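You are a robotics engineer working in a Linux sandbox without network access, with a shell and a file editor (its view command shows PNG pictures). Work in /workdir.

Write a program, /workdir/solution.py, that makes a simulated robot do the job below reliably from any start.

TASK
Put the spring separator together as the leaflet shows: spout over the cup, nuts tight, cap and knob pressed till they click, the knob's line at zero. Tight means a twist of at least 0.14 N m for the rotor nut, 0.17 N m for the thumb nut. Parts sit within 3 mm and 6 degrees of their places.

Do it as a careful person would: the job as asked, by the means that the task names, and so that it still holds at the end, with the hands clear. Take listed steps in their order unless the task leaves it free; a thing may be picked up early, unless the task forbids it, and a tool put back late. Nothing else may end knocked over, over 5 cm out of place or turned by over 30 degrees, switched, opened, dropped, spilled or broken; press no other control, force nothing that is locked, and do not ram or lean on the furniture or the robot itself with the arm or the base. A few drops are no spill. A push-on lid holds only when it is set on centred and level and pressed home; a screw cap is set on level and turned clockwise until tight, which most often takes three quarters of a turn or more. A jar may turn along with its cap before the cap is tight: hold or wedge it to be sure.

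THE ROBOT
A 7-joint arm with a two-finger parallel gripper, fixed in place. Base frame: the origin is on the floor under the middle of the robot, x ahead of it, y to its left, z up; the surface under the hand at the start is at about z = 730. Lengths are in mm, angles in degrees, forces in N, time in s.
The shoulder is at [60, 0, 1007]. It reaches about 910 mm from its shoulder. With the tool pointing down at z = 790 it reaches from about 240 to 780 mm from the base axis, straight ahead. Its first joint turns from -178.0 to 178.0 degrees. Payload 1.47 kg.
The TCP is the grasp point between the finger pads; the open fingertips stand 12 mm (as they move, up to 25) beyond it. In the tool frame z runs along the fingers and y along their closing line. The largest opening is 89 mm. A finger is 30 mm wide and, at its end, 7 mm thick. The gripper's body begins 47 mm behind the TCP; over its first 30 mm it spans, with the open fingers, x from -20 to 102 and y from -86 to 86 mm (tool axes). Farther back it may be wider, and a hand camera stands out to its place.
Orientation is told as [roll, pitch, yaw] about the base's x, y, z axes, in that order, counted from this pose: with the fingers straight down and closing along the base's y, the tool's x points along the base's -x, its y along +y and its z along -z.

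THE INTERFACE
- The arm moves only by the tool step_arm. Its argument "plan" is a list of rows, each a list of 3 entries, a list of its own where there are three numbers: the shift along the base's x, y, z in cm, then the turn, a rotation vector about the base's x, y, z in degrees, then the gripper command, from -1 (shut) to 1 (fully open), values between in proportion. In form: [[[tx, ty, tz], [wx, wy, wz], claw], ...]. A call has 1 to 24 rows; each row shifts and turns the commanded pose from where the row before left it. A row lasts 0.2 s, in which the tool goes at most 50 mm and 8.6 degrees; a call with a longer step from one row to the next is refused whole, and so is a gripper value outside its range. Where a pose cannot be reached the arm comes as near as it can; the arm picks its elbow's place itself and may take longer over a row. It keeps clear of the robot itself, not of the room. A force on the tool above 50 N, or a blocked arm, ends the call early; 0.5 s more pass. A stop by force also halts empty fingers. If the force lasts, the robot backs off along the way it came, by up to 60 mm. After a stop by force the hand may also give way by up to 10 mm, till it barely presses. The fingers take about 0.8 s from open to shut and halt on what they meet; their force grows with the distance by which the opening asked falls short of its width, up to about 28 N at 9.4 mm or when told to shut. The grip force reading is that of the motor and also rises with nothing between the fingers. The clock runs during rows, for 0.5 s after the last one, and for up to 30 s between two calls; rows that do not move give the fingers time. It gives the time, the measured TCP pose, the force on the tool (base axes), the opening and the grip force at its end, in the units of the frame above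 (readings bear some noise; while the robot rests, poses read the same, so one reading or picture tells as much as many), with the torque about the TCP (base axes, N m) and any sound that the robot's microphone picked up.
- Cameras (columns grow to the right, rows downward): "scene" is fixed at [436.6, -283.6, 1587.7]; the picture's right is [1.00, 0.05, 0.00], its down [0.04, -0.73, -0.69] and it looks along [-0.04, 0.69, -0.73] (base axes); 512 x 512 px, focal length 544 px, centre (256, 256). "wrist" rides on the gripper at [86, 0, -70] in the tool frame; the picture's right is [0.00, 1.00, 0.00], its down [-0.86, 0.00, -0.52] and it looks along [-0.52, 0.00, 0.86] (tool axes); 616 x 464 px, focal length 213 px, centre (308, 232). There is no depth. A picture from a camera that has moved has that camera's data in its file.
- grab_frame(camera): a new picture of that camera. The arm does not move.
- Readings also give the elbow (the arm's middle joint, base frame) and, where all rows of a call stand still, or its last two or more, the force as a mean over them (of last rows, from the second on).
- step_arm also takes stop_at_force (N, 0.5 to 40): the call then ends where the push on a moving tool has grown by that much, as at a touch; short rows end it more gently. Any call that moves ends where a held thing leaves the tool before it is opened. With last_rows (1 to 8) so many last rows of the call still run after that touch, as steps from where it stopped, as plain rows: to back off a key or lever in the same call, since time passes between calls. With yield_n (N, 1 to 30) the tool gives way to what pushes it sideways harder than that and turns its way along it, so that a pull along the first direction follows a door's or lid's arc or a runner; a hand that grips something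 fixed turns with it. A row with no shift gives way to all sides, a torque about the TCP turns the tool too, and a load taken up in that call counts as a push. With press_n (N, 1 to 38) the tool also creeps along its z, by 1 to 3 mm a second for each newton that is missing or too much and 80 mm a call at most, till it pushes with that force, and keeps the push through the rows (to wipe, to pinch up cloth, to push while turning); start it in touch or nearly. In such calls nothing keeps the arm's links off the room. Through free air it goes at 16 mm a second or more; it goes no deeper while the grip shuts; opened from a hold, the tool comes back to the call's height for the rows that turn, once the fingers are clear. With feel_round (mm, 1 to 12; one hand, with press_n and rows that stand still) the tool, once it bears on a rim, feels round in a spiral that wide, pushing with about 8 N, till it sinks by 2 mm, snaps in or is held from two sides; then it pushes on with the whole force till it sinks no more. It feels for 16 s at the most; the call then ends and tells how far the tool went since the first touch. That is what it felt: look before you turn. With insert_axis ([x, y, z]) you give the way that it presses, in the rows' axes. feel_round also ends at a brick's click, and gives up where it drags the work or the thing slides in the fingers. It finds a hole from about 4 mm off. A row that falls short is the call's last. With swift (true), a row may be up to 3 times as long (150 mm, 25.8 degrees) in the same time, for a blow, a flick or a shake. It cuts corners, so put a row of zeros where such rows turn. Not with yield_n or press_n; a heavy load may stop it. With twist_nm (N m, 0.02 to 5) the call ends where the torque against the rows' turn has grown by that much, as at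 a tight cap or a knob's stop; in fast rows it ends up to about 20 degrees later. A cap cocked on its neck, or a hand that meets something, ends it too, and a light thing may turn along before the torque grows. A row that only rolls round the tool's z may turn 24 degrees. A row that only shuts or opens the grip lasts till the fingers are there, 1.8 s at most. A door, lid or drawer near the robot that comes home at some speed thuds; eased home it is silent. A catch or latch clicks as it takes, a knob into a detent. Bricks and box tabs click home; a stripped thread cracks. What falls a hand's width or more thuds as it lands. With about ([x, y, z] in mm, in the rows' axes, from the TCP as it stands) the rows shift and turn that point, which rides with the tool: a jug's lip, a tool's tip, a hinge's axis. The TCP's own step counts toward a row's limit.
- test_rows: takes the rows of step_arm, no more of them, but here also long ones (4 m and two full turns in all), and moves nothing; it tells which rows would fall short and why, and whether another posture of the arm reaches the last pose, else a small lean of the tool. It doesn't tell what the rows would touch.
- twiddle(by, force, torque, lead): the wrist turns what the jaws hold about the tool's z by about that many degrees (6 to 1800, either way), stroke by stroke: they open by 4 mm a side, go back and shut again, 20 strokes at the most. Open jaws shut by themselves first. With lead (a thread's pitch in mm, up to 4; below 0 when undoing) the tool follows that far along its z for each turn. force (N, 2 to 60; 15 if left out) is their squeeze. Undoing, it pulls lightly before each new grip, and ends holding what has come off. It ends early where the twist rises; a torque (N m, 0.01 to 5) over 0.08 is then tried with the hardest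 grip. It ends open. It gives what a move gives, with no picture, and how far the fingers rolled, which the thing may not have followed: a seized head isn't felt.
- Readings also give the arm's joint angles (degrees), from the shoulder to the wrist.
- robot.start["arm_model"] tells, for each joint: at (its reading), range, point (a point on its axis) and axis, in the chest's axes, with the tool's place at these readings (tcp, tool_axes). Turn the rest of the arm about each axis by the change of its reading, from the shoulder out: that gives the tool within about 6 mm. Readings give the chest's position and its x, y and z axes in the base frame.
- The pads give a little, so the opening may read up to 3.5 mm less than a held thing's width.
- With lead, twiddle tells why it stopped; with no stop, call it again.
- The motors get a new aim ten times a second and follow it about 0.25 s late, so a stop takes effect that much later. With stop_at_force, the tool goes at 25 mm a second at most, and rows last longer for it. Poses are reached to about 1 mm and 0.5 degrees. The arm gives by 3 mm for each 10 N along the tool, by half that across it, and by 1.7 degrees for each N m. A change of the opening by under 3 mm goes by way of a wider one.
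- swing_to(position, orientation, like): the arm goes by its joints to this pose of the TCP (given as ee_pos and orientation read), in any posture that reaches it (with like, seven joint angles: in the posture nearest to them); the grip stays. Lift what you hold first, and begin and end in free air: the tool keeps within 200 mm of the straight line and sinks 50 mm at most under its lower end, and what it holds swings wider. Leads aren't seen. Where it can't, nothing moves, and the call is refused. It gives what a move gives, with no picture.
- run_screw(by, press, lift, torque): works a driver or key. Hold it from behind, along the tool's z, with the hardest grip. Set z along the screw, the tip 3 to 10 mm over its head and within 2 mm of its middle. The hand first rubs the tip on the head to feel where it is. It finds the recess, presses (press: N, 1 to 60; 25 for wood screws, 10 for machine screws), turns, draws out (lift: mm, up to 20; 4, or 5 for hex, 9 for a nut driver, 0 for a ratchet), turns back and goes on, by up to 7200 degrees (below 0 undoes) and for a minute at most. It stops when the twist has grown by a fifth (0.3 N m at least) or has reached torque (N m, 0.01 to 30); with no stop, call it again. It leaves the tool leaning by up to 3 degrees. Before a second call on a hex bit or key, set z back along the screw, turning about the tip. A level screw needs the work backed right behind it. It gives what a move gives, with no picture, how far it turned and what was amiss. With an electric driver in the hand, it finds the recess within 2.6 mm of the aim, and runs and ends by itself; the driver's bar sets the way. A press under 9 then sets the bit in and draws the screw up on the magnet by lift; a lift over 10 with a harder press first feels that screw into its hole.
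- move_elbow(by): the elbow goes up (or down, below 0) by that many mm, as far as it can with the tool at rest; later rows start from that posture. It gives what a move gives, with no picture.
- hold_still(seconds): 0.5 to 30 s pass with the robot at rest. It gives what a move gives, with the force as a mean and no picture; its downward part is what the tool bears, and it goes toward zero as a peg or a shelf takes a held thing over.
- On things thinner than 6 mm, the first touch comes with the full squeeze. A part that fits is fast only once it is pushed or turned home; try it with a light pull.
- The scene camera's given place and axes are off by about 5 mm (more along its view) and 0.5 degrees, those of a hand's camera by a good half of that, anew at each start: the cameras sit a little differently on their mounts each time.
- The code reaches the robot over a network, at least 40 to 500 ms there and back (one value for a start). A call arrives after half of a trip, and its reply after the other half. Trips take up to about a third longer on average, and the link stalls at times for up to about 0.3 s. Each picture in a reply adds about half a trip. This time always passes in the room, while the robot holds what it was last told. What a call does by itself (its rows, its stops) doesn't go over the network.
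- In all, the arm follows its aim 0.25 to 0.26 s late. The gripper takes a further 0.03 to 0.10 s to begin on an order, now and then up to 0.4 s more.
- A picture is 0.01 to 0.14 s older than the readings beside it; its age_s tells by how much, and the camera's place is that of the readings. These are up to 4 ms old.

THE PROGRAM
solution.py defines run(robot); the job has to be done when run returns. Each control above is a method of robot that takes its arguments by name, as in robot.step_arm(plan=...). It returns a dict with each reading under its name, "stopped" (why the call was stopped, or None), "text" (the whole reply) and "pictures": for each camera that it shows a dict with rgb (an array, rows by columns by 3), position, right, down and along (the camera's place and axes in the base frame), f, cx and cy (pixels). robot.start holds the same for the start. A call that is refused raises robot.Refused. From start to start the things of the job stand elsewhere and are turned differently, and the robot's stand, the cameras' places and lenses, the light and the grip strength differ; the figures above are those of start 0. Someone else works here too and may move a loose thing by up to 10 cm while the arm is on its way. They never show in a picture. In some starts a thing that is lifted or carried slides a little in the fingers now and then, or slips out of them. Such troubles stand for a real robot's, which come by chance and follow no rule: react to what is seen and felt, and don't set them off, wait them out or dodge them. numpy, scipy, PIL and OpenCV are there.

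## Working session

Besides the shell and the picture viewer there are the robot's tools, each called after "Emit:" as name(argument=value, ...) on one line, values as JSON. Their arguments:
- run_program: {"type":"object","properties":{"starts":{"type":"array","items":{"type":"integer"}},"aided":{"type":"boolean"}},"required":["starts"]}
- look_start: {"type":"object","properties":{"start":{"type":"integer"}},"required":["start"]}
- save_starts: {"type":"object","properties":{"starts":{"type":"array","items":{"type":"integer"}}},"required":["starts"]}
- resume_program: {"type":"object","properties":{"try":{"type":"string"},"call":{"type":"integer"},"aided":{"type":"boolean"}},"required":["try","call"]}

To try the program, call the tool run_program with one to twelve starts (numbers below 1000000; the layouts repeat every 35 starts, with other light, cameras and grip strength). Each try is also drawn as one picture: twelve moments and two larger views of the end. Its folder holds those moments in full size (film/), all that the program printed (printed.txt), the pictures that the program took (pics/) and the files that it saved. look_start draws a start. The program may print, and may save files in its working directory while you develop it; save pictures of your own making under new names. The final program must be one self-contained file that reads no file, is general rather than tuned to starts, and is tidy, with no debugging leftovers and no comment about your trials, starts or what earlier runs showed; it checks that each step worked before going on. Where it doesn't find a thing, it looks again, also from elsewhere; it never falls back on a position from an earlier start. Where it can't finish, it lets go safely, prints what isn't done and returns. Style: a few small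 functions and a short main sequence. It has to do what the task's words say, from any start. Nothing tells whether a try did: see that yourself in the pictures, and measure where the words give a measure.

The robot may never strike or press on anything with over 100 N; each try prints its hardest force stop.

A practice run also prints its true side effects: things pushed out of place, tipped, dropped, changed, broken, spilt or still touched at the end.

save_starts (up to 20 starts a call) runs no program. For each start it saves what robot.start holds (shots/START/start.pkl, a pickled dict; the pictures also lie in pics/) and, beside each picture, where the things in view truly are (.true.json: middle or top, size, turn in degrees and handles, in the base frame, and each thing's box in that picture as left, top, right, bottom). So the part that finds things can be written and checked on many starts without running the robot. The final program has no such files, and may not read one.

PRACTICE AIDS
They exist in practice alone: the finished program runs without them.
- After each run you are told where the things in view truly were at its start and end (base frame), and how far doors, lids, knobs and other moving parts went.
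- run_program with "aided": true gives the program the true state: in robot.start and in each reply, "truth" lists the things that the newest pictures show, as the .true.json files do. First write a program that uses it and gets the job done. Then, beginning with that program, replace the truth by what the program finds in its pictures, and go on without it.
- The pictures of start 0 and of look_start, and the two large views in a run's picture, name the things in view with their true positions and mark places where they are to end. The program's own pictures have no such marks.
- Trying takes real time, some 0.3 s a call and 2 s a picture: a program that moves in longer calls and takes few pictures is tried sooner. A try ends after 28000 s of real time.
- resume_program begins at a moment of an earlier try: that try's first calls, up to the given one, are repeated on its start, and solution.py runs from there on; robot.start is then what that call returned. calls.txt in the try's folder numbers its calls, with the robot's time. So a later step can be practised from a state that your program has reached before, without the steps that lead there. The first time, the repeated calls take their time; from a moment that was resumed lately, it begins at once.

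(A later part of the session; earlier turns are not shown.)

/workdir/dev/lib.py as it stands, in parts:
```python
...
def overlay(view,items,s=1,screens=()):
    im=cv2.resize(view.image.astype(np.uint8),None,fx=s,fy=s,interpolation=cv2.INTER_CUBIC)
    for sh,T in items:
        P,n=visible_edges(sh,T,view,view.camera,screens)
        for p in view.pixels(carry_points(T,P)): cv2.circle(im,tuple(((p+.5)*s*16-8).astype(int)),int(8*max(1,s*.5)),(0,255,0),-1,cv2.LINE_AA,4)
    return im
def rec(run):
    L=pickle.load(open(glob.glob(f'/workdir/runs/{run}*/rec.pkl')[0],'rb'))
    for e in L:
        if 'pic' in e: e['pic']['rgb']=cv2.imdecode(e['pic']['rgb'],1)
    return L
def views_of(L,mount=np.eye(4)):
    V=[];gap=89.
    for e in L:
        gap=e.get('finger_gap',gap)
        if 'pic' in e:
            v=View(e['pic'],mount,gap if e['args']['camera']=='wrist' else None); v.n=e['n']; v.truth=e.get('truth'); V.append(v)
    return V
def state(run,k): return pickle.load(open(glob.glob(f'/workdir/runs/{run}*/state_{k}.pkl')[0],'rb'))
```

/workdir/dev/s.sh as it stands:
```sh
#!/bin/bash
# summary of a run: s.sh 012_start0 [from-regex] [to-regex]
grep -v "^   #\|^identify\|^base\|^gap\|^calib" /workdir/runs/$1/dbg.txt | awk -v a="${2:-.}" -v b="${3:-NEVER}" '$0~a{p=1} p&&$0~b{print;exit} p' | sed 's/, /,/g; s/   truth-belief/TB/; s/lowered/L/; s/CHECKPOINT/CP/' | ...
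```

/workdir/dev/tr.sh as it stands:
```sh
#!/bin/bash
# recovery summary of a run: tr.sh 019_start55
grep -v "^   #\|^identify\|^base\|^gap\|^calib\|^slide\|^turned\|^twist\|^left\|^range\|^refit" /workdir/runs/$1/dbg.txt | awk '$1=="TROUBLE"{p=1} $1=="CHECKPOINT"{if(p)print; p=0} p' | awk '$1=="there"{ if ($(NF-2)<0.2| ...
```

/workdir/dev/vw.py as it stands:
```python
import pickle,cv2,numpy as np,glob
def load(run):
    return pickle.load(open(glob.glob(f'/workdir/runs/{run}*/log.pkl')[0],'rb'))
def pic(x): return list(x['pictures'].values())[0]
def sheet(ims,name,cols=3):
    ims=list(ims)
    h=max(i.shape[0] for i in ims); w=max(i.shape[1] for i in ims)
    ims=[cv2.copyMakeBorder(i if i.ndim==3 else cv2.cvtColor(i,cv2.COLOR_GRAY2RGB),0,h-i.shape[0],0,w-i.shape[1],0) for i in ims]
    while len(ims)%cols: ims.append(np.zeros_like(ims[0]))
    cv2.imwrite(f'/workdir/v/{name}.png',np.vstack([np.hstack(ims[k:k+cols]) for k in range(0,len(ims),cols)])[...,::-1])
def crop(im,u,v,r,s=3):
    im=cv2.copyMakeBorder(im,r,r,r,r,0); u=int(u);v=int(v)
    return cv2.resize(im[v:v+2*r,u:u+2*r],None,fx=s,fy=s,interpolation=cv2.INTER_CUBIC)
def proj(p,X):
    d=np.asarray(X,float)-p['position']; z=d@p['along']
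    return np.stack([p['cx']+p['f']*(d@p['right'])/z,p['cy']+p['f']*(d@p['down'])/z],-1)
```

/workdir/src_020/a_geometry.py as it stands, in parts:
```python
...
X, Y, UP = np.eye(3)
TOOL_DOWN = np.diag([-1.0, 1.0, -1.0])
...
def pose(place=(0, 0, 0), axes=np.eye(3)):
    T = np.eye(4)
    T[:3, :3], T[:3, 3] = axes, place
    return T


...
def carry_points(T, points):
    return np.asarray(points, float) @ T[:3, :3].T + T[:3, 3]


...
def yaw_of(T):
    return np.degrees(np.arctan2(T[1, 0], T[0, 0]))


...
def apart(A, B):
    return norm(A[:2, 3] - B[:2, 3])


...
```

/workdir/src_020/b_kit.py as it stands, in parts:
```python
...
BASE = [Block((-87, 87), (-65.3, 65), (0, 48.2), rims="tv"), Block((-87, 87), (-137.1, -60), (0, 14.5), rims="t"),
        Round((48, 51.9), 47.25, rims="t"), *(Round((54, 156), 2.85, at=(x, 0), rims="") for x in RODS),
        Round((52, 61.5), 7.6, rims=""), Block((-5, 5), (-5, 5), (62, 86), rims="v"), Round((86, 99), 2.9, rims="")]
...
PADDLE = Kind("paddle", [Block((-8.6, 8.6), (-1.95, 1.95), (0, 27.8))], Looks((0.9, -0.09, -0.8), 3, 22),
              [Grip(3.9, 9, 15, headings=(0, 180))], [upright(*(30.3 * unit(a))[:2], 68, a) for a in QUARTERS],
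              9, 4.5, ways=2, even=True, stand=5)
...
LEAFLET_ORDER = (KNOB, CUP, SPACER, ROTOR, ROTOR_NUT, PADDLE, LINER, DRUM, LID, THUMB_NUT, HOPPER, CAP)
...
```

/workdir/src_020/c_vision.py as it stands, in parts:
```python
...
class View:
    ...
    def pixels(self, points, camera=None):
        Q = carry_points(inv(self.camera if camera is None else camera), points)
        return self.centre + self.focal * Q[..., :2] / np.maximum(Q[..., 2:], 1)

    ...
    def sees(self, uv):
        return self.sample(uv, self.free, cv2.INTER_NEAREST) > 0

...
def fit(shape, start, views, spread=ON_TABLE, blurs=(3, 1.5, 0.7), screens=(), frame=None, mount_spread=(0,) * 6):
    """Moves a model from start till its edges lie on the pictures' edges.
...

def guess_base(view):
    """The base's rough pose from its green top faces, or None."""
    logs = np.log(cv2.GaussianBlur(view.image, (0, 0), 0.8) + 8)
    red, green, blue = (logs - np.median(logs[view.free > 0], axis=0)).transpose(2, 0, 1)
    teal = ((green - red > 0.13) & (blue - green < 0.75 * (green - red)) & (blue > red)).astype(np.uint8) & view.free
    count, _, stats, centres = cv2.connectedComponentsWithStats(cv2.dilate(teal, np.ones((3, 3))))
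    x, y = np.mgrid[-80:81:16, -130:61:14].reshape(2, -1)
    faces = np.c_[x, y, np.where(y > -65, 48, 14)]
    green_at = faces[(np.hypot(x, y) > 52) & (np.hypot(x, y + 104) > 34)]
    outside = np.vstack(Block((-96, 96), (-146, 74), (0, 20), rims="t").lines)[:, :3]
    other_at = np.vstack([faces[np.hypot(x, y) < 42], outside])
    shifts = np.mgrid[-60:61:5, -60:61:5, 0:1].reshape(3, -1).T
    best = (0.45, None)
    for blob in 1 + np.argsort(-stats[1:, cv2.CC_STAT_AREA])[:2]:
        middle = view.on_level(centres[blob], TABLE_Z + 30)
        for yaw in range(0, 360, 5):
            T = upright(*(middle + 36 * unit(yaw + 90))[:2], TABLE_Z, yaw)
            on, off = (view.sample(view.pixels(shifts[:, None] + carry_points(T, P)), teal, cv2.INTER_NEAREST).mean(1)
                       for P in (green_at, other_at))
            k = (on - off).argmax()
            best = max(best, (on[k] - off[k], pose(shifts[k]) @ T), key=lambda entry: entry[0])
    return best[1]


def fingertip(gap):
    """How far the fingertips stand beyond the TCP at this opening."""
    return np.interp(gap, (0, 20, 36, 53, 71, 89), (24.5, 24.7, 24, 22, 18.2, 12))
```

```bash
cd /workdir; awk '/PLAN drum/{p=1} p{print; n++} n>45{exit}' runs/020_start38/dbg.txt | cut -c1-260
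```

```text
PLAN drum 0.0 -52.3 30.0 7.65 -55.52
   #313 1  t624.5 p[509.2, 298.9, 867.8] y-179 F[-0.03, -0.05, -0.11] M[0.03, -0.02, 0.01] g22.2/0.0 j3=-32 
   #314 move_elbow {'by': 100} t625.9 p[509.2, 299.0, 867.9] y-179 F[-0.1, 0.4, 0.9] M[-0.01, 0.02, -0.01] g22.2/0.1 j3=-4 out of reach, approached as far as the arm can: row 1
   #315 16  t629.8 p[282.7, 537.2, 928.8] y-105 F[-0.13, 0.55, -0.16] M[0.0, -0.02, 0.0] g22.2/0.0 j3=17 
   #316 picture
see drum [0.36, 0.19] -0.4 0.14 0.2 359
   #317 18 {'stop_at_force': 5} t634.3 p[282.8, 535.5, 850.9] y-106 F[-0.15, -0.05, -0.31] M[0.02, -0.01, 0.01] g22.2/0.1 j3=16 
   #318 picture
see drum [0.33, 0.14] -1.09 0.12 0.2 290
   #319 9 {'stop_at_force': 5} t637.1 p[283.7, 538.2, 817.9] y-106 F[-0.09, 0.06, 0.23] M[0.03, -0.02, 0.0] g22.2/0.2 j3=16 
   #320 1  t638.4 p[283.6, 538.2, 817.9] y-106 F[-0.19, 0.07, 0.38] M[0.04, -0.02, -0.05] g5.3/26.0 j3=16 
gap 5.3 5.6
   #321 picture
refit [-1.5, 0.23, -0.29] [-0.05, -0.33, 1.19] 0.18 238
   #322 5 {'stop_at_force': 10} t640.3 p[284.3, 538.0, 829.6] y-106 F[0.07, 0.43, -1.25] M[0.03, 0.08, 0.02] g5.3/25.8 j3=16 
   #323 move_elbow {'by': 100} t641.5 p[284.3, 538.0, 829.6] y-106 F[-0.1, 0.1, -1.8] M[0.06, 0.1, -0.03] g5.3/25.8 j3=16 out of reach, approached as far as the arm can: row 1
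   #324 24  t647.1 p[463.8, 451.7, 1004.8] y-172 F[-4.2, 9.1, 14.7] M[0.37, 0.5, -0.23] g7.4/27.3 j3=1 
   #325 8  t649.4 p[525.5, 398.9, 1004.7] y166 F[5.6, 3.74, 11.35] M[0.4, 0.08, -0.22] g7.0/27.1 j3=-4 
   #326 picture
slide [-4.13, -1.29] 0.09 241
refit [4.83, -2.47, 14.35] [0.84, 3.76, 0.48] 0.11 253
base [-0.33, 0.16] -0.11 0.32 193
   #327 13 {'stop_at_force': 5} t651.1 p[528.0, 399.8, 1005.5] y166 F[1.2, 1.9, 2.2] M[0.13, 0.0, -0.12] g5.7/26.2 j3=-4 stopped in row 3: FORCE
TROUBLE it touched something on its way down
   #328 15 {'stop_at_force': 10} t654.8 p[527.7, 399.2, 1066.0] y166 F[0.12, 0.07, -1.12] M[-0.01, -0.04, 0.02] g2.6/24.0 j3=-4 
   #329 5 {'stop_at_force': 10} t656.5 p[527.6, 398.9, 1077.9] y166 F[-0.05, -0.06, -1.09] M[0.03, -0.05, -0.03] g2.6/24.1 j3=-4 
   #330 24  t660.3 p[429.4, 475.1, 1010.3] y-155 F[-2.6, 0.7, -0.5] M[-0.08, -0.1, -0.01] g0.2/22.3 j3=6 heard: thud | stopped in row 15: the held thing left the tool; the commanded pose is now the measured one
   #331 22 {'stop_at_force': 3.5} t665.4 p[431.0, 473.8, 986.6] y-156 F[0.22, -0.19, 0.04] M[0.01, -0.01, 0.02] g0.2/22.2 j3=6 
   #332 23 {'stop_at_force': 3.5} t670.7 p[430.3, 474.1, 963.6] y-156 F[-0.2, 0.42, 0.1] M[0.02, 0.02, 0.0] g0.2/21.9 j3=6 
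   #333 23 {'stop_at_force': 3.5} t676.0 p[430.4, 474.2, 938.1] y-155 F[0.29, 0.02, 0.14] M[-0.01, 0.02, 0.03] g0.2/21.9 j3=6 
   #334 22 {'stop_at_force': 3.5} t681.0 p[430.8, 473.7, 913.8] y-155 F[-0.07, 0.38, -0.13] M[0.01, 0.0, 0.01] g0.2/22.2 j3=6 
   #335 22 {'stop_at_force': 3.5} t686.1 p[430.9, 473.9, 890.6] y-155 F[-0.25, 0.08, 0.09] M[-0.03, -0.05, 0.01] g0.2/22.0 j3=6 
   #336 23 {'stop_at_force': 3.5} t690.4 p[430.8, 473.8, 874.8] y-155 F[1.1, -0.1, -0.1] M[0.0, 0.01, 0.0] g0.2/21.5 j3=6 stopped in row 18: FORCE
   #337 1  t691.4 p[432.3, 472.8, 875.9] y-155 F[0.64, -2.37, 1.2] M[0.0, -0.03, -0.05] g7.8/0.1 j3=6 
   #338 9 {'stop_at_force': 5} t693.9 p[429.8, 474.4, 909.1] y-155 F[0.14, -0.09, -0.27] M[0.0, 0.04, 0.03] g8.0/0.0 j3=6 
   #339 15  t697.6 p[458.5, 307.3, 980.6] y-142 F[-0.01, 0.17, 0.27] M[0.02, -0.01, -0.01] g8.0/0.1 j3=2 
   #340 picture
base [-0.48, 0.04] -0.06 0.38 318
base [-0.48, 0.04] -0.06 0.38 318
   #341 15  t701.6 p[304.9, 158.0, 936.8] y-147 F[-0.1, -0.12, 0.18] M[0.01, 0.0, -0.02] g8.0/0.0 j3=-1 
   #342 picture
   #343 15  t705.5 p[153.4, 343.3, 936.3] y-105 F[-0.19, 0.28, -0.41] M[0.02, 0.02, 0.04] g8.0/0.1 j3=13 
   #344 picture
   #345 move_elbow {'by': 100} t706.8 p[153.5, 343.3, 936.4] y-105 F[0.5, -0.4, -0.1] M[0.0, 0.05, -0.01] g8.0/0.2 j3=13 out of reach, approached as far as the arm can: row 1
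   #346 15  t710.4 p[299.3, 505.5, 938.1] y-115 F[-0.17, 0.24, 0.19] M[0.01, -0.01, -0.01] g8.0/0.1 j3=13 
   #347 picture
```

```bash
cd /workdir; cat > dev/q1.py <<'E'
from lib import *
s=state('020_start38',11)
B=s['base']; print(B[:3,3],yaw_of(B)); 
lf=carry_points(inv(B),s['leaflet']); print(len(lf), lf[:, :].min(0) if len(lf) else '', lf.max(0) if len(lf) else '')
for k,T,d in s['loose']: print(LEAFLET_ORDER[k].name,(inv(B)@T)[:3,3].round(),round(yaw_of(inv(B)@T)))
L=rec('020_start38')
for e in L:
    if e['n'] in (322,324,325,327):
        axes=Rotation.from_euler('xyz',e['orientation'],degrees=True).as_matrix(); T=pose(e['ee_pos'],axes@TOOL_DOWN)
        print(e['n'],(inv(B)@T)[:3,3].round(),round(yaw_of(inv(B)@T)))
    if e['n']==324:
        p=np.array([r[0] for r in e['args']['plan']])*10; print(carry_points(inv(B),np.cumsum(p,0)+[284.3,538,829.6]).round()[::2].tolist())
E
dev/py q1.py; ls runs/020_start38 runs/020_start38/film; cat shots/3/pics/000_scene.true.json | head -c 3000
```

```text
[508.7438509  346.41717447 730.        ] -44.8708041880773
1260 [-297.90185157  139.74837524    0.        ] [150.33510811 287.16649767 270.        ]
hopper [312. -55.   0.] 45
lid [246.  92.   0.] 180
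cap [ 239. -138.    0.] 45
drum [-248.    2.    0.] 90
thumb nut [157. -63.   0.] 45
thumb nut [186.   3.   0.] 45
322 [-294.  -23.  100.] 118
324 [-106.   43.  275.] 53
[[-294.0, -23.0, 105.0], [-281.0, -16.0, 137.0], [-270.0, -11.0, 171.0], [-263.0, -8.0, 207.0], [-257.0, -4.0, 243.0], [-242.0, 1.0, 261.0], [-221.0, 10.0, 261.0], [-199.0, 17.0, 261.0], [-177.0, 24.0, 261.0], [-154.0, 29.0, 261.0], [-132.0, 34.0, 261.0], [-109.0, 38.0, 261.0]]
325 [-25.  49. 275.] 31
327 [-24.  51. 276.] 30
runs/020_start38:
calls.txt
dbg.txt
film
film.png
pics
printed.txt
rec.pkl
solution.py
state_0.pkl
state_1.pkl
state_10.pkl
state_11.pkl
state_2.pkl
state_3.pkl
state_4.pkl
state_5.pkl
state_6.pkl
state_7.pkl
state_8.pkl
state_9.pkl

runs/020_start38/film:
00_0s.png
01_41s.png
02_98s.png
03_146s.png
04_209s.png
05_292s.png
06_404s.png
07_559s.png
08_770s.png
09_907s.png
10_1064s.png
11_1210s.png
{"time_s": 0.0, "things": [{"name": "spacer ring", "centre": [330.0, 357.0, 735.0], "size": [27.0, 27.0, 10.0], "yaw": -27.0, "tilt": 0, "foot_top_z": [730.0, 740.0], "box": [242, 344, 260, 361]}, {"name": "rotor", "centre": [342.0, 212.0, 743.0], "size": [88.0, 88.0, 26.0], "yaw": 9.0, "tilt": 0, "foot_top_z": [730.0, 756.0], "box": [312, 319, 367, 362]}, {"name": "rotor paddle", "centre": [461.0, 35.0, 749.0], "size": [18.0, 4.0, 28.0], "yaw": 41.0, "tilt": 0, "foot_top_z": [735.0, 763.0], "box": [420, 272, 432, 287]}, {"name": "rotor paddle", "centre": [482.0, 11.0, 749.0], "size": [18.0, 4.0, 28.0], "yaw": 41.0, "tilt": 0, "foot_top_z": [735.0, 763.0], "box": [430, 264, 441, 278]}, {"name": "rotor paddle", "centre": [503.0, -13.0, 749.0], "size": [18.0, 4.0, 28.0], "yaw": 41.0, "tilt": 0, "foot_top_z": [735.0, 763.0], "box": [439, 256, 451, 270]}, {"name": "rotor paddle", "centre": [524.0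, -37.0, 749.0], "size": [18.0, 4.0, 28.0], "yaw": 41.0, "tilt": 0, "foot_top_z": [735.0, 763.0], "box": [448, 248, 460, 263]}, {"name": "liner ring", "centre": [220.0, 632.0, 750.0], "size": [100.0, 100.0, 40.0], "yaw": 55.0, "tilt": 0, "foot_top_z": [730.0, 770.0], "box": [22, 378, 101, 454]}, {"name": "catch cup", "centre": [448.0, 119.0, 750.0], "size": [53.0, 53.0, 40.0], "yaw": -39.0, "tilt": 0, "foot_top_z": [730.0, 770.0], "box": [366, 269, 399, 305]}, {"name": "separator drum", "centre": [349.0, 508.0, 774.0], "size": [108.0, 151.0, 88.0], "yaw": 45.0, "tilt": 0, "foot_top_z": [730.0, 818.0], "box": [101, 295, 192, 387]}, {"name": "drum lid", "centre": [749.0, 238.0, 744.0], "size": [156.0, 112.0, 29.0], "yaw": -45.0, "tilt": 0, "foot_top_z": [730.0, 759.0], "box": [261, 187, 316, 222]}, {"name": "hopper", "centre": [691.0, 88.0, 756.0], "size": [56.0, 56.0, 52.0], "yaw": -51.0, "tilt": 0, "foot_top_z": [730.0, 782.0], "box": [353, 190, 382, 222]}, {"name": "rotor nut", "centre": [127.0, 363.0, 741.0], "size": [23.0, 23.0, 22.0], "yaw": -139.0, "tilt": 0, "foot_top_z": [730.0, 752.0], "box": [251, 445, 270, 468]}, {"name": "thumb nut", "centre": [642.0, 218.0, 738.0], "size": [24.0, 24.0, 16.0], "yaw": -153.0, "tilt": 0, "foot_top_z": [730.0, 746.0], "box": [300, 226, 313, 238]}, {"name": "thumb nut", "centre": [576.0, 191.0, 738.0], "size": [24.0, 24.0, 16.0], "yaw": -31.0, "tilt": 0, "foot_top_z": [730.0, 746.0], "box": [319, 245, 333, 258]}, {"name": "hopper cap", "centre": [581.0, 80.0, 742.0], "size": [57.0, 57.0, 24.0], "yaw": -40.0, "tilt": 0, "foot_top_z": [730.0, 754.0], "box": [368, 238, 398, 258]}, {"name": "speed knob", "centre": [614.0, 5.0, 738.0], "size": [25.0, 25.0, 17.0], "yaw": -10.0, "tilt": 0, "foot_top_z": [730.0, 747.0], "box": [409, 228,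 423, 242]}]}
```

```bash
cd /workdir; dev/s.sh 020_start44 "PLAN paddle" "PLAN liner" | cut -c1-700
```

```text
PLAN paddle 0.0 0.0 -0.0 -8.23 72.1 | see paddle [-0.07,-0.6] -1.53 0.52 0.51 51 | see paddle [-0.18,-0.04] -1.66 0.66 0.51 49 | slide [-0.11,-0.03] 0.65 16 | slide [0.13,0.0] 0.46 4 | L -0.42 [0.9,1.22] | 
SEATED paddle [0.01,-0.45,-1.03] 0.0 0.0 0.66 0.51 24 | CP 7 call 209 t 413.6 | 
PLAN paddle 0.0 0.0 -0.0 -5.67 -19.54 | see paddle [-0.3,0.01] 1.4 0.53 0.5 51 | see paddle [0.15,-0.22] -1.93 0.64 0.5 49 | slide [-0.22,-0.1] 0.45 12 | slide [-0.24,-0.28] 0.53 11 | L -0.25 [0.54,-0.19] | 
SEATED paddle [0.12,0.44,0.12] -0.0 0.0 0.47 0.5 43 | CP 8 call 231 t 453.4 | 
PLAN paddle 0.0 0.0 -0.0 -13.85 67.12 | see paddle [-0.2,0.01] -2.53 0.53 0.49 51 | see paddle [0.21,0.06] 1.01 0.64 0.49 45 | slide [-0.48,-0.05] 0.58 16 | slide [-0.0,-0.0] 0.0 0 | L -0.65 [-0.55,0.3] | 
SEATED paddle [0.0,0.0,0.0] 0.0 0.0 0.0 0.49 0 | 
SEATED paddle [-0.43,0.32,-0.23] 0.0 0.0 0.53 0.49 83 | CP 9 call 257 t 500.8 | 
PLAN paddle 0.0 0.0 -0.0 -1.47 -21.4 | see paddle [3.03,2.6] 1.2 0.47 0.45 50 | see paddle [2.13,0.66] -2.99 0.33 0.45 44 | slide [-3.93,-0.0] 0.69 8 | refit [-1.11,0.0,-3.14] [-0.0,2.45,0.01] 0.83 8 | slide [-0.24,0.0] 0.63 4 | L 10.5 [0.14,-0.19] | L 10.7 [-0.93,-0.41] | L 10.5 [-1.2,-0.55] | L 10.6 [0.77,-0.25] | L 10.7 [-1.01,0.51] | L 10.7 [0.27,-0.05] | L 10.8 [0.32,1.16] | L 10.9 [-0.86,-1.33] | L 10.5 [-1.99,1.07] | L 10.7 [-1.14,-0.9] | L 10.6 [1.54,0.25] | L 10.5 [1.34,-1.1] | L 10.6 [-1.92,0.29] | L 10.5 [1.05,0.31] | L 10.6 [0.05,1.44] | L 10.6 [-0.71,-1.61] | L 10.7 [-1.09,1.57] | L 10.4 [-0.42,-1.32] | L 10.5 [1.19,0.74] | L 10.7 [-0.0,-1.46] | L 10.8 [-3.49,1.13] | L 10.8 [-2.
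TROUBLE it does not go in | slide [-0.75,-0.0] 0.23 8 | slide [-0.05,-0.0] 0.35 8 | L 3.2 [-0.87,-0.38] | L 3.0 [0.87,-0.24] | L 3.3 [-1.49,0.77] | L 3.2 [1.01,-0.5] | L 3.1 [-0.46,0.75] | L 3.3 [-0.54,-1.22] | L 3.0 [-0.03,1.66] | L 3.2 [1.26,-0.14] | L 3.2 [-2.04,-0.1] | L 3.1 [-2.18,-0.06] | L 3.0 [1.47,0.76] | L 3.1 [1.84,-1.42] | L 3.2 [-1.87,-0.0] | L 3.1 [2.42,0.25] | L 3.2 [-0.39,1.47] | L 3.1 [-0.64,-2.07] | L 3.2 [-0.54,2.18] | L 3.0 [0.7,-2.03] | L 3.2 [1.58,1.39] | L 3.0 [-0.14,-0.89] | L 3.1 [-2.85,0.15] | L 3.1 [-3.44,-1.08] | L 3.0 [2.88,0.04] | L 3.1 [3.3,-0.97] | L 3.0 [-2.98,-0.03] | L 3.0 [3.17,0.77] | L 3.3 [-2.0,1.52] | L 3.2 [-2.28,-1.13] | there hopper 0.14 0.54 0.55 0
PLAN paddle 0.0 0.0 -0.0 -2.23 -21.4 | see paddle [0.43,0.2] -1.15 0.51 0.54 50 | see paddle [-0.1,0.08] 0.03 0.67 0.54 44 | slide [-0.03,-0.2] 0.57 12 | slide [-0.43,0.0] 0.69 4 | L -0.76 [0.08,-0.27] | 
SEATED paddle [0.11,0.68,0.64] 0.0 0.0 0.65 0.54 28 | CP 10 call 460 t 862.8 | 
PLAN liner 0.0 -49 105.0 4.82 20.54 | 
```

```bash
cd /workdir; for d in runs/017_* runs/019_* runs/020_*; do awk -v d=${d:5} '$1=="PLAN"{k=$2} $1=="refit"{s=$0; gsub(/[\[\],]/,"",s); split(s,a," "); m=sqrt(a[2]^2+a[3]^2+a[4]^2); r=sqrt(a[5]^2+a[6]^2); if (m>3.2||r>4) print d,k,$0} $1=="TROUBLE"{print d,k,substr($0,1,70)}' $d/dbg.txt | uniq | head -8; done | cut -c1-150
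```

```text
017_start10 knob refit [-1.38, -0.03, 4.56] [-0.2, -0.81, 0.19] 0.64 59
017_start10 rotor TROUBLE the arm was stopped on its way (stopped in row 12: the held th
017_start10 liner TROUBLE the arm was stopped on its way (stopped in row 2: the held thi
017_start10 drum TROUBLE the hand touched something on its way to it
017_start23 cap TROUBLE the hand touched something on its way to it
017_start24 cup TROUBLE it does not go in
017_start24 paddle TROUBLE the arm was stopped on its way (stopped in row 7: the held thi
017_start24 paddle TROUBLE the fingers missed it
017_start24 paddle TROUBLE the hand touched something on its way to it
017_start25 hopper TROUBLE it is not where it was
017_start27 paddle TROUBLE it touched something on its way down
017_start27 paddle refit [3.27, 0.32, -1.83] [-0.09, 1.44, 0.57] 0.48 16
017_start27 paddle refit [3.4, -0.19, 10.48] [0.05, 0.88, 0.28] 0.55 31
017_start27 paddle refit [5.67, -0.13, 2.01] [0.04, 0.71, -0.25] 0.65 22
017_start28 knob TROUBLE it has come off again
017_start29 cup TROUBLE it does not go in
017_start29 rotor TROUBLE it does not go in
017_start29 rotor TROUBLE it is not where it was
017_start29 drum TROUBLE the fingers missed it
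017_start30 drum refit [-3.08, 2.57, 2.7] [-1.32, -0.67, 0.14] 0.31 246
017_start30 drum TROUBLE it does not sit right
017_start31 cup TROUBLE it does not go in
017_start31 rotor TROUBLE it is not where it was
017_start31 drum TROUBLE the hand touched something on its way to it
017_start33 cap TROUBLE it is not where it was
019_start45 spacer TROUBLE the arm was stopped on its way (stopped in row 9: the held thi
019_start47 liner TROUBLE the arm was stopped on its way (stopped in row 8: the held thi
019_start49 spacer TROUBLE it is not where it was
019_start53 paddle TROUBLE the arm was stopped on its way (stopped in row 21: the held th
019_start53 paddle TROUBLE the arm was stopped on its way (stopped in row 7: the held thi
019_start53 cap refit [0.11, 0.12, -0.36] [0.04, -4.44, -0.0] 0.64 54
019_start54 spacer TROUBLE the arm was stopped on its way (stopped in row 11: the held th
019_start54 paddle TROUBLE the arm was stopped on its way (stopped in row 24: the held th
019_start54 liner refit [0.45, 0.95, 4.1] [-1.51, 0.45, -0.0] 0.56 211
019_start54 cap refit [1.15, -0.15, 1.0] [0.05, 4.24, -0.0] 0.58 57
019_start55 paddle TROUBLE the arm was stopped on its way (stopped in row 16: the held th
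019_start55 paddle TROUBLE the arm was stopped on its way (stopped in row 8: the held thi
019_start56 cap refit [-1.94, -0.06, 8.38] [0.03, -3.31, -0.0] 0.61 56
019_start57 lid TROUBLE the arm was stopped on its way (stopped in row 9: the held thi
019_start57 lid refit [0.21, -0.19, 5.02] [0.21, -0.59, 0.02] 0.62 179
020_start36 rotor TROUBLE it is not where it was
020_start36 paddle TROUBLE the arm was stopped on its way (stopped in row 3: the held thi
020_start36 paddle TROUBLE the arm was stopped on its way (stopped in row 15: the held th
020_start36 paddle TROUBLE the arm was stopped on its way (stopped in row 1: the held thi
020_start36 drum TROUBLE the arm was stopped on its way (stopped in row 10: the held th
020_start37 lid TROUBLE it is not where it was
020_start38 drum refit [4.83, -2.47, 14.35] [0.84, 3.76, 0.48] 0.11 253
020_start38 drum TROUBLE it touched something on its way down
020_start38 drum TROUBLE the fingers missed it
020_start38 drum refit [-0.48, 0.71, 14.93] [-0.44, -0.56, 2.53] 0.17 283
020_start38 drum refit [0.47, -2.47, -3.54] [1.49, -0.94, 4.12] 0.19 267
020_start38 drum TROUBLE it does not sit right
020_start38 drum TROUBLE the fingers missed it
020_start38 drum refit [-4.58, -0.23, -0.48] [-0.38, -1.84, 1.97] 0.11 261
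020_start39 knob TROUBLE it touched something on its way down
020_start39 cup TROUBLE it does not go in
020_start41 spacer TROUBLE it is not where it was
020_start42 rotor TROUBLE the arm was stopped on its way (stopped in row 8: the held thi
020_start44 paddle refit [-1.11, 0.0, -3.14] [-0.0, 2.45, 0.01] 0.83 8
020_start44 paddle TROUBLE it does not go in
020_start64 paddle refit [3.61, -0.05, -1.63] [0.0, 2.45, -0.15] 0.44 18
```

```bash
cd /workdir; for d in runs/019_* runs/020_*; do echo ${d:9} $(grep "^calib" $d/dbg.txt | cut -d']' -f2-); done; cat > dev/q2.py <<'E'
from lib import *
L=rec('020_start39')
for e in L:
    if 'pic' in e: print([k for k in e if k not in('pic',)]); print(e['text'][:600]); break
E
dev/py q2.py
```

```text
start45 -44.98 0.64 [0.07, -0.65, -1.81] [-0.29, 0.1, -0.04]
start47 -90.0 0.62 [2.23, -0.77, 4.64] [0.32, -0.01, 0.0]
start48 -44.93 0.57 [-0.69, -0.44, 3.05] [-0.12, 0.22, -0.04]
start49 -44.94 0.65 [1.74, -3.95, 7.25] [-0.17, -0.27, 0.16]
start50 -44.93 0.38 [-0.43, 0.63, -1.23] [0.07, 0.19, -0.19]
start51 -89.94 0.54 [1.92, -1.04, -1.53] [0.26, 0.05, -0.1]
start52 -44.93 0.39 [1.17, -2.03, 3.09] [-0.54, -0.07, -0.02]
start53 -44.98 0.59 [-0.51, 2.68, 3.1] [-0.08, 0.1, -0.19]
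start54 -45.02 0.64 [-0.9, -1.2, 2.65] [-0.01, 0.05, -0.05]
start55 -44.97 0.39 [-2.19, -1.94, -3.9] [-0.15, -0.02, -0.24]
start56 -44.98 0.59 [0.99, -2.08, -1.09] [-0.14, 0.05, -0.08]
start57 -44.95 0.65 [-0.7, 1.05, -2.95] [0.21, 0.19, -0.16]
start35 -45.03 0.58 [-1.16, -2.59, 0.58] [0.04, 0.02, 0.09]
start36 -44.96 0.55 [-4.39, 0.3, -1.18] [-0.11, 0.25, 0.03]
start37 -44.92 0.4 [-0.35, -0.69, -9.17] [-0.1, 0.29, 0.15]
start38 -44.87 0.41 [1.58, -0.54, -6.27] [-0.05, 0.0, -0.02]
start39 -44.97 0.47 [2.38, -0.39, -9.92] [-0.01, 0.25, 0.01]
start40 -44.94 0.49 [-2.22, -4.07, 4.54] [-0.04, -0.06, -0.2]
start41 -45.04 0.45 [1.16, 2.0, -0.57] [0.49, 0.03, -0.39]
start42 -44.98 0.59 [1.28, -1.59, -6.11] [0.0, -0.17, -0.05]
start43 -44.9 0.63 [1.35, -0.37, -2.47] [0.03, -0.04, -0.13]
start44 -44.99 0.53 [-0.31, 0.01, -4.2] [0.24, -0.22, -0.12]
start46 -44.95 0.42 [-1.02, 3.43, 0.73] [-0.03, 0.09, -0.05]
start64 -44.96 0.54 [-0.28, -1.7, 0.43] [-0.1, 0.06, -0.16]
['stopped', 'text', 'taken', 'call', 'n', 'args']
taken
```

```bash
cd /workdir; for s in 020_start37 020_start39 019_start49 020_start38 020_start35; do echo $s $(grep -m2 "^base\|^calib" runs/$s/dbg.txt | cut -c1-60); done; cat > dev/q2.py <<'E'
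from lib import *
for run in ('020_start39','019_start49','020_start37'):
  L=rec(run); s=state(run,0); V=views_of(L)[:10]
  for extra in (0,-5,5,-9,9):
    V=views_of(L[:40],pose((0,0,extra)))[:10]
    g=guess_base(V[0]); b=fit(BASE,g,V[:1],blurs=(6,3,1.5,.7)); t=fit(BASE,b.pose,V[:1],(3,3,0,0,0,2))
    f=fit(BASE,b.pose,V,(8,8,0,0,0,3),(5,3,1.5,.7,.7),mount_spread=(2.5,2.5,5,.4,.4,.4))
    print(run,extra,round(t.score,2),(f.mount[:3,3]+[0,0,extra]).round(1),round(f.score,2),(inv(s['base'])@f.pose)[:2,3].round(2))
E
dev/py q2.py
```

```text
020_start37 base [0.05, 0.0] -0.01 0.26 387 calib [473.36, 593.66, 730.0] -44.92 0.4 [-0.35, -0.69, -9.1
020_start39 base [0.03, -0.02] -0.02 0.32 379 calib [367.39, 558.89, 730.0] -44.97 0.47 [2.38, -0.39, -9.9
019_start49 base [-0.03, -0.03] 0.02 0.4 380 calib [331.88, 522.85, 730.0] -44.94 0.65 [1.74, -3.95, 7.25
020_start38 base [0.0, -0.0] 0.0 0.34 387 calib [508.74, 346.42, 730.0] -44.87 0.41 [1.58, -0.54, -6.2
020_start35 base [-0.0, -0.01] 0.0 0.56 388 calib [402.13, 523.05, 730.0] -45.03 0.58 [-1.16, -2.59, 0.5
020_start39 0 0.32 [ 2.4 -0.3 -9.9] 0.47 [0.01 0.01]
020_start39 -5 0.43 [ 2.4 -0.3 -9.9] 0.47 [0.02 0.01]
020_start39 5 0.26 [ 2.4 -0.3 -9.9] 0.47 [0.01 0.  ]
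020_start39 -9 0.5 [ 2.4 -0.3 -9.9] 0.47 [0.01 0.01]
020_start39 9 0.23 [ 2.4 -0.3 -9.9] 0.47 [0.01 0.01]
019_start49 0 0.4 [ 1.7 -4.   7.2] 0.65 [-0.01  0.  ]
019_start49 -5 0.41 [ 1.7 -4.   7.2] 0.65 [-0.01 -0.  ]
019_start49 5 0.59 [ 1.7 -4.   7.2] 0.66 [-0.01  0.  ]
019_start49 -9 0.16 [ 4.2 -2.4 -7.7] 0.13 [ 31.19 -16.63]
019_start49 9 0.68 [ 1.7 -4.   7.2] 0.66 [-0.01  0.  ]
020_start37 0 0.26 [-0.4 -0.7 -9.2] 0.39 [0.02 0.02]
020_start37 -5 0.38 [-0.4 -0.7 -9.2] 0.4 [0.01 0.02]
020_start37 5 0.19 [-0.4 -0.7 -9.2] 0.39 [0.02 0.02]
020_start37 -9 0.4 [-0.4 -0.7 -9.2] 0.4 [0.01 0.02]
020_start37 9 0.16 [-0.4 -0.7 -9.2] 0.39 [0.02 0.03]
```

```bash
cd /workdir; cat > dev/q2.py <<'E'
from lib import *
for run in ('020_start39','019_start49','020_start37','019_start50'):
  L=rec(run); s=state(run,0)
  for extra in (0,-9,9,-13):
    V=views_of(L[:40],pose((0,0,extra)))[:10]
    g=guess_base(V[0]); b=fit(BASE,g,V[:1],blurs=(8,6,3,1.5,.7),mount_spread=(0,0,5,0,0,0))
    for v in V: v.camera=v.camera@b.mount
    t=fit(BASE,b.pose,V[:1],(3,3,0,0,0,2))
    f=fit(BASE,b.pose,V,(8,8,0,0,0,3),(5,3,1.5,.7,.7),mount_spread=(2.5,2.5,5,.4,.4,.4))
    print(run,extra,(inv(s['base'])@g)[:2,3].round(0),round(b.mount[2,3]+extra,1),round(t.score,2),((b.mount@f.mount)[:3,3]+[0,0,extra]).round(1),round(f.score,2),(inv(s['base'])@f.pose)[:2,3].round(2))
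E
dev/py q2.py
```

```text
020_start39 0 [-3. -2.] -9.2 0.5 [ 2.4 -0.3 -9.9] 0.47 [0.01 0.01]
020_start39 -9 [-4. -1.] -9.3 0.5 [ 2.4 -0.3 -9.9] 0.47 [0.01 0.  ]
020_start39 9 [-2. -4.] -9.2 0.51 [ 2.4 -0.3 -9.9] 0.47 [0.01 0.01]
020_start39 -13 [-11.   0.] -9.3 0.51 [ 2.4 -0.3 -9.9] 0.47 [0.01 0.  ]
019_start49 0 [3. 4.] 8.1 0.69 [ 1.7 -4.   7.2] 0.66 [-0.01  0.  ]
019_start49 -9 [ 27. -13.] -11.8 0.16 [ 2.5 -0.8 -9.7] 0.13 [ 31.16 -16.29]
019_start49 9 [ 0. -1.] 8.1 0.69 [ 1.7 -4.   7.2] 0.66 [-0.01  0.  ]
019_start49 -13 [ 27. -12.] -14.6 0.17 [  0.6  -0.7 -17.4] 0.13 [ 30.36 -14.26]
020_start37 0 [-3. -3.] -7.9 0.41 [-0.4 -0.7 -9.2] 0.39 [0.02 0.02]
020_start37 -9 [-3. -2.] -8.0 0.41 [-0.4 -0.7 -9.2] 0.4 [0.02 0.03]
020_start37 9 [ 1. -1.] -7.9 0.41 [-0.4 -0.7 -9.2] 0.39 [0.02 0.02]
020_start37 -13 [-0.  2.] -8.0 0.41 [-0.4 -0.7 -9.2] 0.4 [0.   0.01]
019_start50 0 [-2. -3.] 0.7 0.43 [-0.4  0.6 -1.2] 0.38 [0.01 0.02]
019_start50 -9 [-6.  2.] 0.6 0.43 [-0.4  0.6 -1.2] 0.38 [0.01 0.01]
019_start50 9 [-2. -4.] 0.8 0.43 [-0.4  0.6 -1.3] 0.38 [0.01 0.01]
019_start50 -13 [4. 7.] 0.6 0.43 [-0.4  0.6 -1.2] 0.38 [0.01 0.  ]
```

```bash
cd /workdir; cat > dev/q2.py <<'E'
from lib import *
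import inspect
src=open('/workdir/src/c_vision.py').read()
i=src.index('def guess_base'); j=src.index('def fingertip')
f=src[i:j].replace('best = (0.45, None)','best=[]').replace('best = max(best, (on[k] - off[k], pose(shifts[k]) @ T), key=lambda entry: entry[0])','best.append((on[k]-off[k],pose(shifts[k])@T))').replace('return best[1]','return best,teal')
exec(f)
ims=[]
for run in sorted(d[14:] for d in glob.glob('/workdir/runs/019_*')+glob.glob('/workdir/runs/020_*')):
  L=rec(run); s=state(run,0); V=views_of(L[:40])[:1]
  c,teal=guess_base(V[0])
  right=[v for v,T in c if abs(yaw_of(inv(s['base'])@T))<12 and apart(T,s['base'])<15]; wrong=[(v,round(yaw_of(inv(s['base'])@T))) for v,T in c if abs(yaw_of(inv(s['base'])@T))>30]
  print(run,round(max(right),2),np.round(max(wrong),2))
  if max(right)-max(wrong)[0]<.1: ims+=[V[0].image.astype(np.uint8),np.dstack([teal*255]*3)]
if ims: sheet(ims[:4],2)
E
dev/py q2.py; grep -n "def sheet" -A8 dev/vw.py
```

```text
019_start45 0.86 [ 0.59 90.  ]
019_start47 0.83 [  0.6 -90. ]
019_start48 0.84 [  0.6 -90. ]
019_start49 0.84 [  0.6 -90. ]
019_start50 0.89 [ 0.55 90.  ]
019_start51 0.9 [ 0.57 95.  ]
019_start52 0.84 [  0.59 -90.  ]
019_start53 0.83 [ 0.57 90.  ]
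019_start54 0.84 [ 0.59 90.  ]
019_start55 0.98 [  0.64 180.  ]
019_start56 0.84 [ 0.57 90.  ]
019_start57 0.98 [  0.61 180.  ]
020_start35 0.84 [ 0.58 90.  ]
020_start36 0.89 [ 0.6 90. ]
020_start37 0.98 [  0.61 180.  ]
020_start38 0.99 [  0.61 180.  ]
020_start39 0.98 [  0.62 180.  ]
020_start40 0.83 [  0.59 -90.  ]
020_start41 0.88 [ 0.57 90.  ]
020_start42 0.98 [  0.65 180.  ]
020_start43 0.89 [  0.59 -90.  ]
020_start44 0.96 [  0.6 180. ]
020_start46 0.85 [ 0.57 90.  ]
020_start64 0.85 [  0.59 -90.  ]
5:def sheet(ims,name,cols=3):
6-    ims=list(ims)
7-    h=max(i.shape[0] for i in ims); w=max(i.shape[1] for i in ims)
8-    ims=[cv2.copyMakeBorder(i if i.ndim==3 else cv2.cvtColor(i,cv2.COLOR_GRAY2RGB),0,h-i.shape[0],0,w-i.shape[1],0) for i in ims]
9-    while len(ims)%cols: ims.append(np.zeros_like(ims[0]))
10-    cv2.imwrite(f'/workdir/v/{name}.png',np.vstack([np.hstack(ims[k:k+cols]) for k in range(0,len(ims),cols)])[...,::-1])
11-def crop(im,u,v,r,s=3):
12-    im=cv2.copyMakeBorder(im,r,r,r,r,0); u=int(u);v=int(v)
13-    return cv2.resize(im[v:v+2*r,u:u+2*r],None,fx=s,fy=s,interpolation=cv2.INTER_CUBIC)
```

```bash
cd /workdir; grep -H "^RECOGNISED" runs/019_*/dbg.txt runs/020_*/dbg.txt | sed 's/runs\///; s/\/dbg.txt:RECOGNISED//' | cut -c1-110; dev/tr.sh 020_start36 | tail -2 | cut -c1-900
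```

```text
019_start45 spacer [261.2, 504.59, 735.0] 0.0 0.0 0.63 0.25
019_start47 liner [561.46, 478.3, 750.0] 0.0 0.0 0.54 0.99
019_start49 spacer [79.6, 414.76, 735.0] 0.0 0.0 0.64 0.6
019_start53 paddle [487.95, 291.66, 743.9] 0.0 0.0 0.69 0.78
019_start53 paddle [416.48, 181.51, 731.89] 90.13 -0.65 0.72 0.94
019_start53 paddle [451.28, 200.03, 743.9] 0.0 0.0 0.66 0.8
019_start54 spacer [273.23, 316.74, 735.0] 0.0 0.0 0.62 0.48
019_start54 paddle [553.04, 211.29, 743.9] 0.0 0.0 0.7 0.71
019_start55 paddle [364.17, 318.08, 731.23] 88.53 -1.35 0.53 0.95
019_start55 paddle [350.25, 323.78, 731.52] 89.26 -0.72 0.53 0.95
019_start55 paddle [348.77, 323.95, 743.9] 0.0 0.0 0.42 0.87
019_start55 paddle [323.25, 228.12, 743.28] 88.86 11.01 0.48 0.97
019_start55 paddle [374.95, 276.25, 731.37] 88.59 -0.92 0.58 0.97
019_start55 paddle [372.4, 273.47, 743.9] 0.0 0.0 0.44 0.83
019_start57 lid [520.58, 527.19, 744.59] 0.08 6.01 0.64 0.96
020_start36 rotor nut [161.18, 577.78, 741.0] 0.0 0.0 0.55 0.96
020_start36 paddle [369.39, 199.08, 749.25] 1.56 5.24 0.6 0.81
020_start36 paddle [356.69, 330.48, 732.32] 89.29 0.12 0.65 0.96
020_start36 paddle [373.26, 301.69, 732.27] 89.67 0.2 0.64 0.97
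020_start36 paddle [375.7, 300.37, 743.9] 0.0 0.0 0.58 0.88
020_start36 paddle [323.55, 285.67, 749.27] 9.63 5.23 0.54 0.92
020_start36 drum [302.93, 627.04, 774.0] 0.0 0.0 0.36 0.99
020_start37 lid [687.79, 442.83, 744.57] 0.25 5.82 0.46 0.99
020_start38 drum [498.23, 337.62, 804.39] 9.35 22.11 0.2 0.63
020_start38 drum [497.09, 337.72, 802.41] 11.21 18.63 0.21 0.66
020_start38 drum [498.65, 339.73, 812.52] 7.42 31.84 0.19 0.7
020_start38 drum [496.29, 337.92, 802.48] 11.75 18.28 0.21 0.66
020_start38 drum [499.37, 338.91, 810.31] 9.16 28.18 0.19 0.68
020_start39 knob [325.34, 430.47, 758.61] 91.36 16.38 0.52 0.97
020_start39 knob [275.61, 401.8, 742.19] 89.92 0.08 0.55 0.99
020_start39 knob [275.15, 399.04, 738.5] 0.0 0.0 0.61 0.97
020_start41 spacer [280.26, 283.28, 735.0] 0.0 0.0 0.53 0.98
020_start42 rotor [271.25, 615.49, 743.0] 0.0 0.0 0.73 0.92
020_start44 paddle [335.4, 596.5, 802.64] 3.71 58.53 0.63 0.0
020_start44 paddle [396.55, 209.45, 748.47] 0.54 4.49 0.54 0.75
TROUBLE SLIP | EX paddle 431 322.02,287.27,735.0, | REC paddle [323.55,285.67,749.27] 9.63 5.23 0.54 0.92 | PLAN paddle 0.0 0.0 -0.0 -4.33 -6.89 | see paddle [-0.37,-0.01] -0.12 0.57 0.6 50 | see paddle [0.17,-0.08] 1.42 0.6 0.6 48 | L -0.6 [0.63,0.16] | SEATED paddle [-0.11,0.29,0.58] 0.0 0.0 0.58 0.6 48 | CHECKPOINT 8 call 451 t 988.2 | 
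TROUBLE SLIP | EX drum 558 302.97,626.92,730.0, | mark [np.float64(1.0130170740158064)] | REC drum [302.93,627.04,774.0] 0.0 0.0 0.36 0.99 | PLAN drum 0.0 -52.3 -45.0 4.85 -138.59 | see drum [0.05,-0.25] -0.21 0.39 0.36 421 | see drum [-0.16,-0.14] -0.26 0.38 0.36 387 | L 0.57 [0.97,-0.17] | SEATED drum [0.98,-1.93,1.07] 0.61 0.46 0.47 0.36 338 | CHECKPOINT 12 call 581 t 1261.4 | 
```

```bash
cd /workdir; cat > dev/q3.py <<'E'
from lib import *
L=rec('020_start38'); s=state('020_start38',11); V=views_of(L,s['mount'])
W=[v for v in V if 338<v.n<375]
print([v.n for v in W])
sheet([v.image.astype(np.uint8) for v in W[:1]+W[3:4]+W[6:10]],'a',3)
E
dev/py q3.py
```

```text
[340, 342, 344, 347, 350, 352, 357, 362, 367, 372, 374]
```

View /workdir/v/a.png

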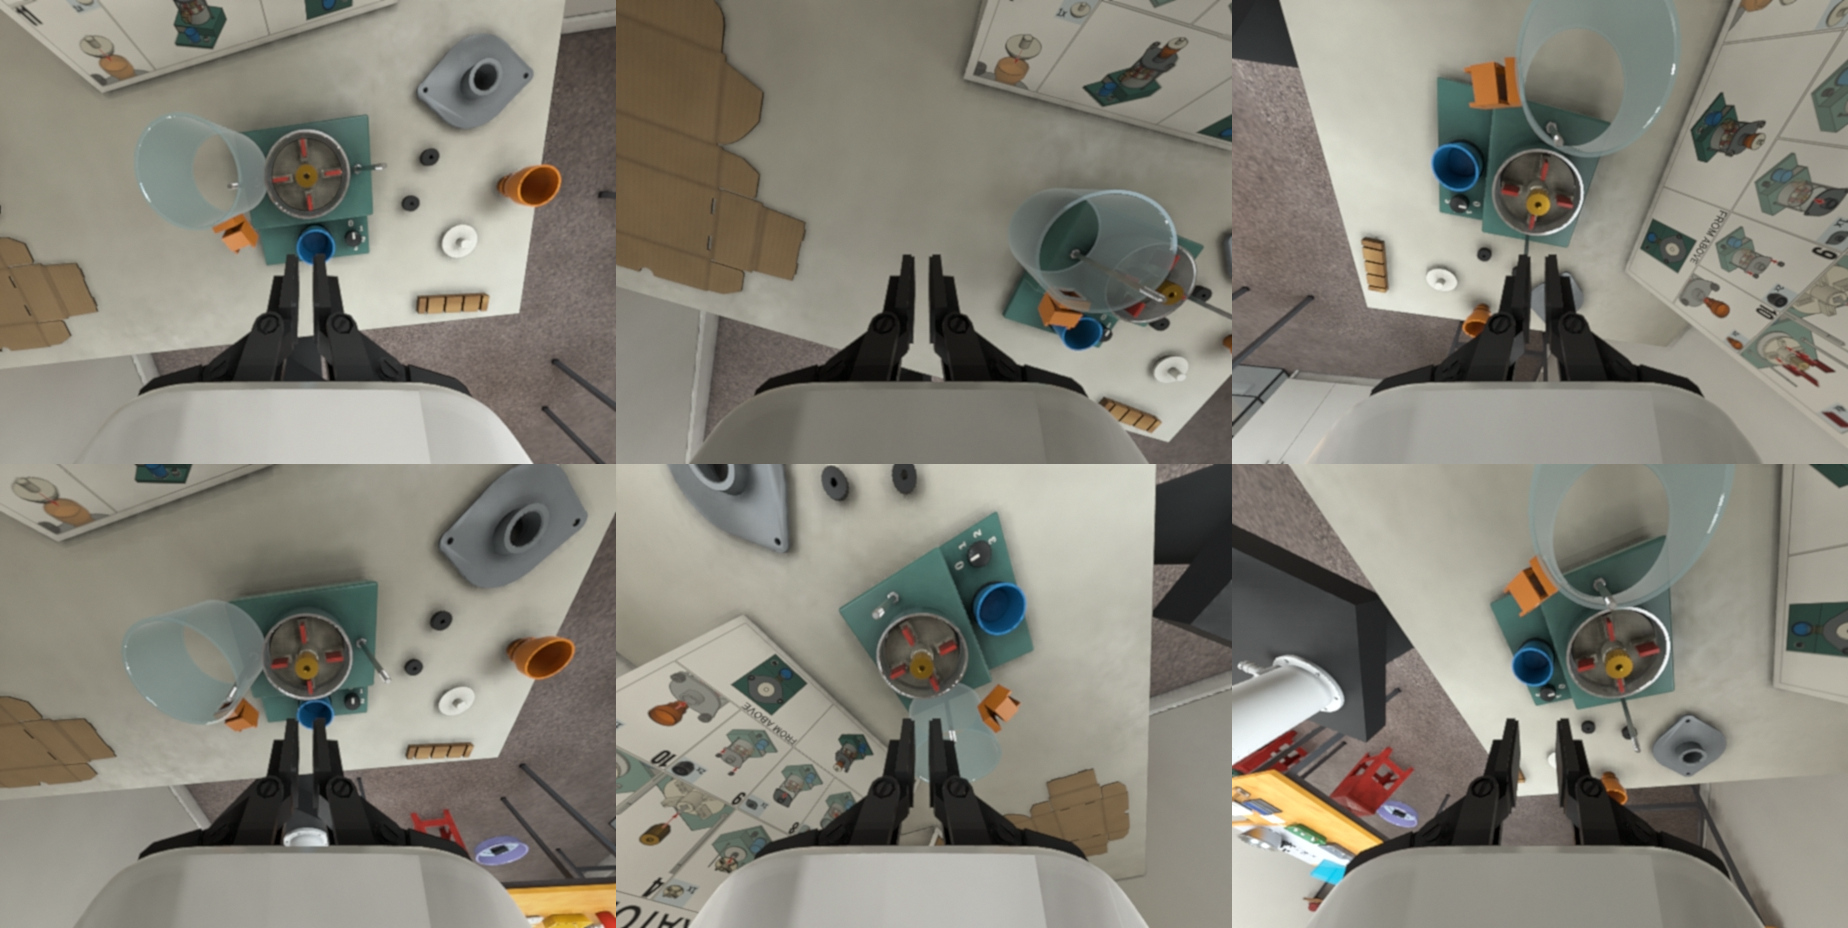

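```bash
cd /workdir; awk '/CHECKPOINT 9/{p=1} p{print; n++} n>18{exit}' runs/020_start44/dbg.txt | cut -c1-150; grep "^identify paddle" runs/020_start44/dbg.txt | head; cat > dev/q3.py <<'E'
from lib import *
L=rec('020_start44'); s=state('020_start44',9); V=views_of(L,s['mount'])
W=[v for v in V if 257<v.n<272]
print([v.n for v in W])
P=[T for k,T,d in s['loose'] if LEAFLET_ORDER[k] is PADDLE][0]
s0=state('020_start44',0); print([(inv(P)@T)[:3,3].round(1).tolist()+[round(yaw_of(inv(P)@T),1)] for k,T,d in s0['loose'] if LEAFLET_ORDER[k] is PADDLE])
ims=[]
for v in V[5:10]+W[:4]:
    u=v.pixels([P[:3,3]+UP*14])[0]
    if v.sees(u[None])[0] or v in W: ims.append(crop(overlay(v,[(PADDLE.shape,P)],4),u[0]*4,u[1]*4,220,1))
sheet(ims,'a',4)
E
dev/py q3.py
```

```text
CHECKPOINT 9 call 257 t 500.8
PLAN paddle 0.0 0.0 -0.0 -1.47 -21.4
   #258 1  t501.9 p[309.7, 614.5, 929.5] y-172 F[0.05, 0.08, -0.01] M[0.0, 0.0, -0.01] g12.8/0.1 j3=-11 
   #259 17  t505.9 p[402.2, 204.7, 928.6] y-150 F[-0.15, -0.56, -0.19] M[-0.04, 0.02, 0.0] g12.8/0.1 j3=-24 
   #260 picture
see paddle [3.03, 2.6] 1.2 0.47 0.45 50
   #261 24 {'stop_at_force': 5} t511.4 p[401.3, 208.9, 811.3] y-149 F[0.7, 0.3, -0.2] M[-0.01, 0.03, -0.01] g12.8/0.0 j3=-24 
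   #262 5 {'stop_at_force': 5} t513.1 p[401.4, 207.5, 796.6] y-149 F[-0.06, -0.01, -0.04] M[0.01, -0.01, -0.04] g12.8/0.1 j3=-23 
   #263 picture
see paddle [2.13, 0.66] -2.99 0.33 0.45 44
   #264 7 {'stop_at_force': 5} t515.2 p[403.4, 209.6, 773.8] y-152 F[0.24, 0.25, 0.09] M[-0.01, -0.02, 0.01] g12.8/0.0 j3=-22 
   #265 1  t516.3 p[403.4, 209.6, 773.9] y-152 F[0.08, -0.11, -0.1] M[-0.01, 0.01, 0.03] g4.1/17.7 j3=-22 
gap 4.1 3.9
   #266 picture
   #267 5 {'stop_at_force': 10} t518.1 p[402.7, 209.9, 786.4] y-152 F[0.09, -0.23, -0.09] M[0.01, -0.02, -0.02] g4.1/17.8 j3=-22 
   #268 24  t523.5 p[342.8, 522.0, 874.5] y-137 F[-0.8, -0.3, 0.6] M[-0.02, 0.0, -0.04] g4.1/17.8 j3=-10 
   #269 6  t525.3 p[309.4, 571.1, 897.7] y-134 F[-0.01, 0.24, -0.19] M[-0.02, 0.0, 0.0] g4.1/17.5 j3=-10 
   #270 picture
slide [-3.93, -0.0] 0.69 8
identify paddle [324.11, -225.26, 5.0] 0.45
identify paddle [231.47, -198.79, 5.0] 0.49
identify paddle [293.21, -216.31, 5.0] 0.5
identify paddle [262.08, -207.61, 5.0] 0.51
identify paddle [317.62, -225.6, 5.0] 0.46
[260, 263, 266, 270]
[[0.5, 64.5, 0.0, np.float64(2.4)], [0.4, 32.2, -0.0, np.float64(0.4)], [0.8, 96.3, 0.0, np.float64(1.1)], [0.0, 0.0, 0.0, np.float64(-0.0)]]
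```

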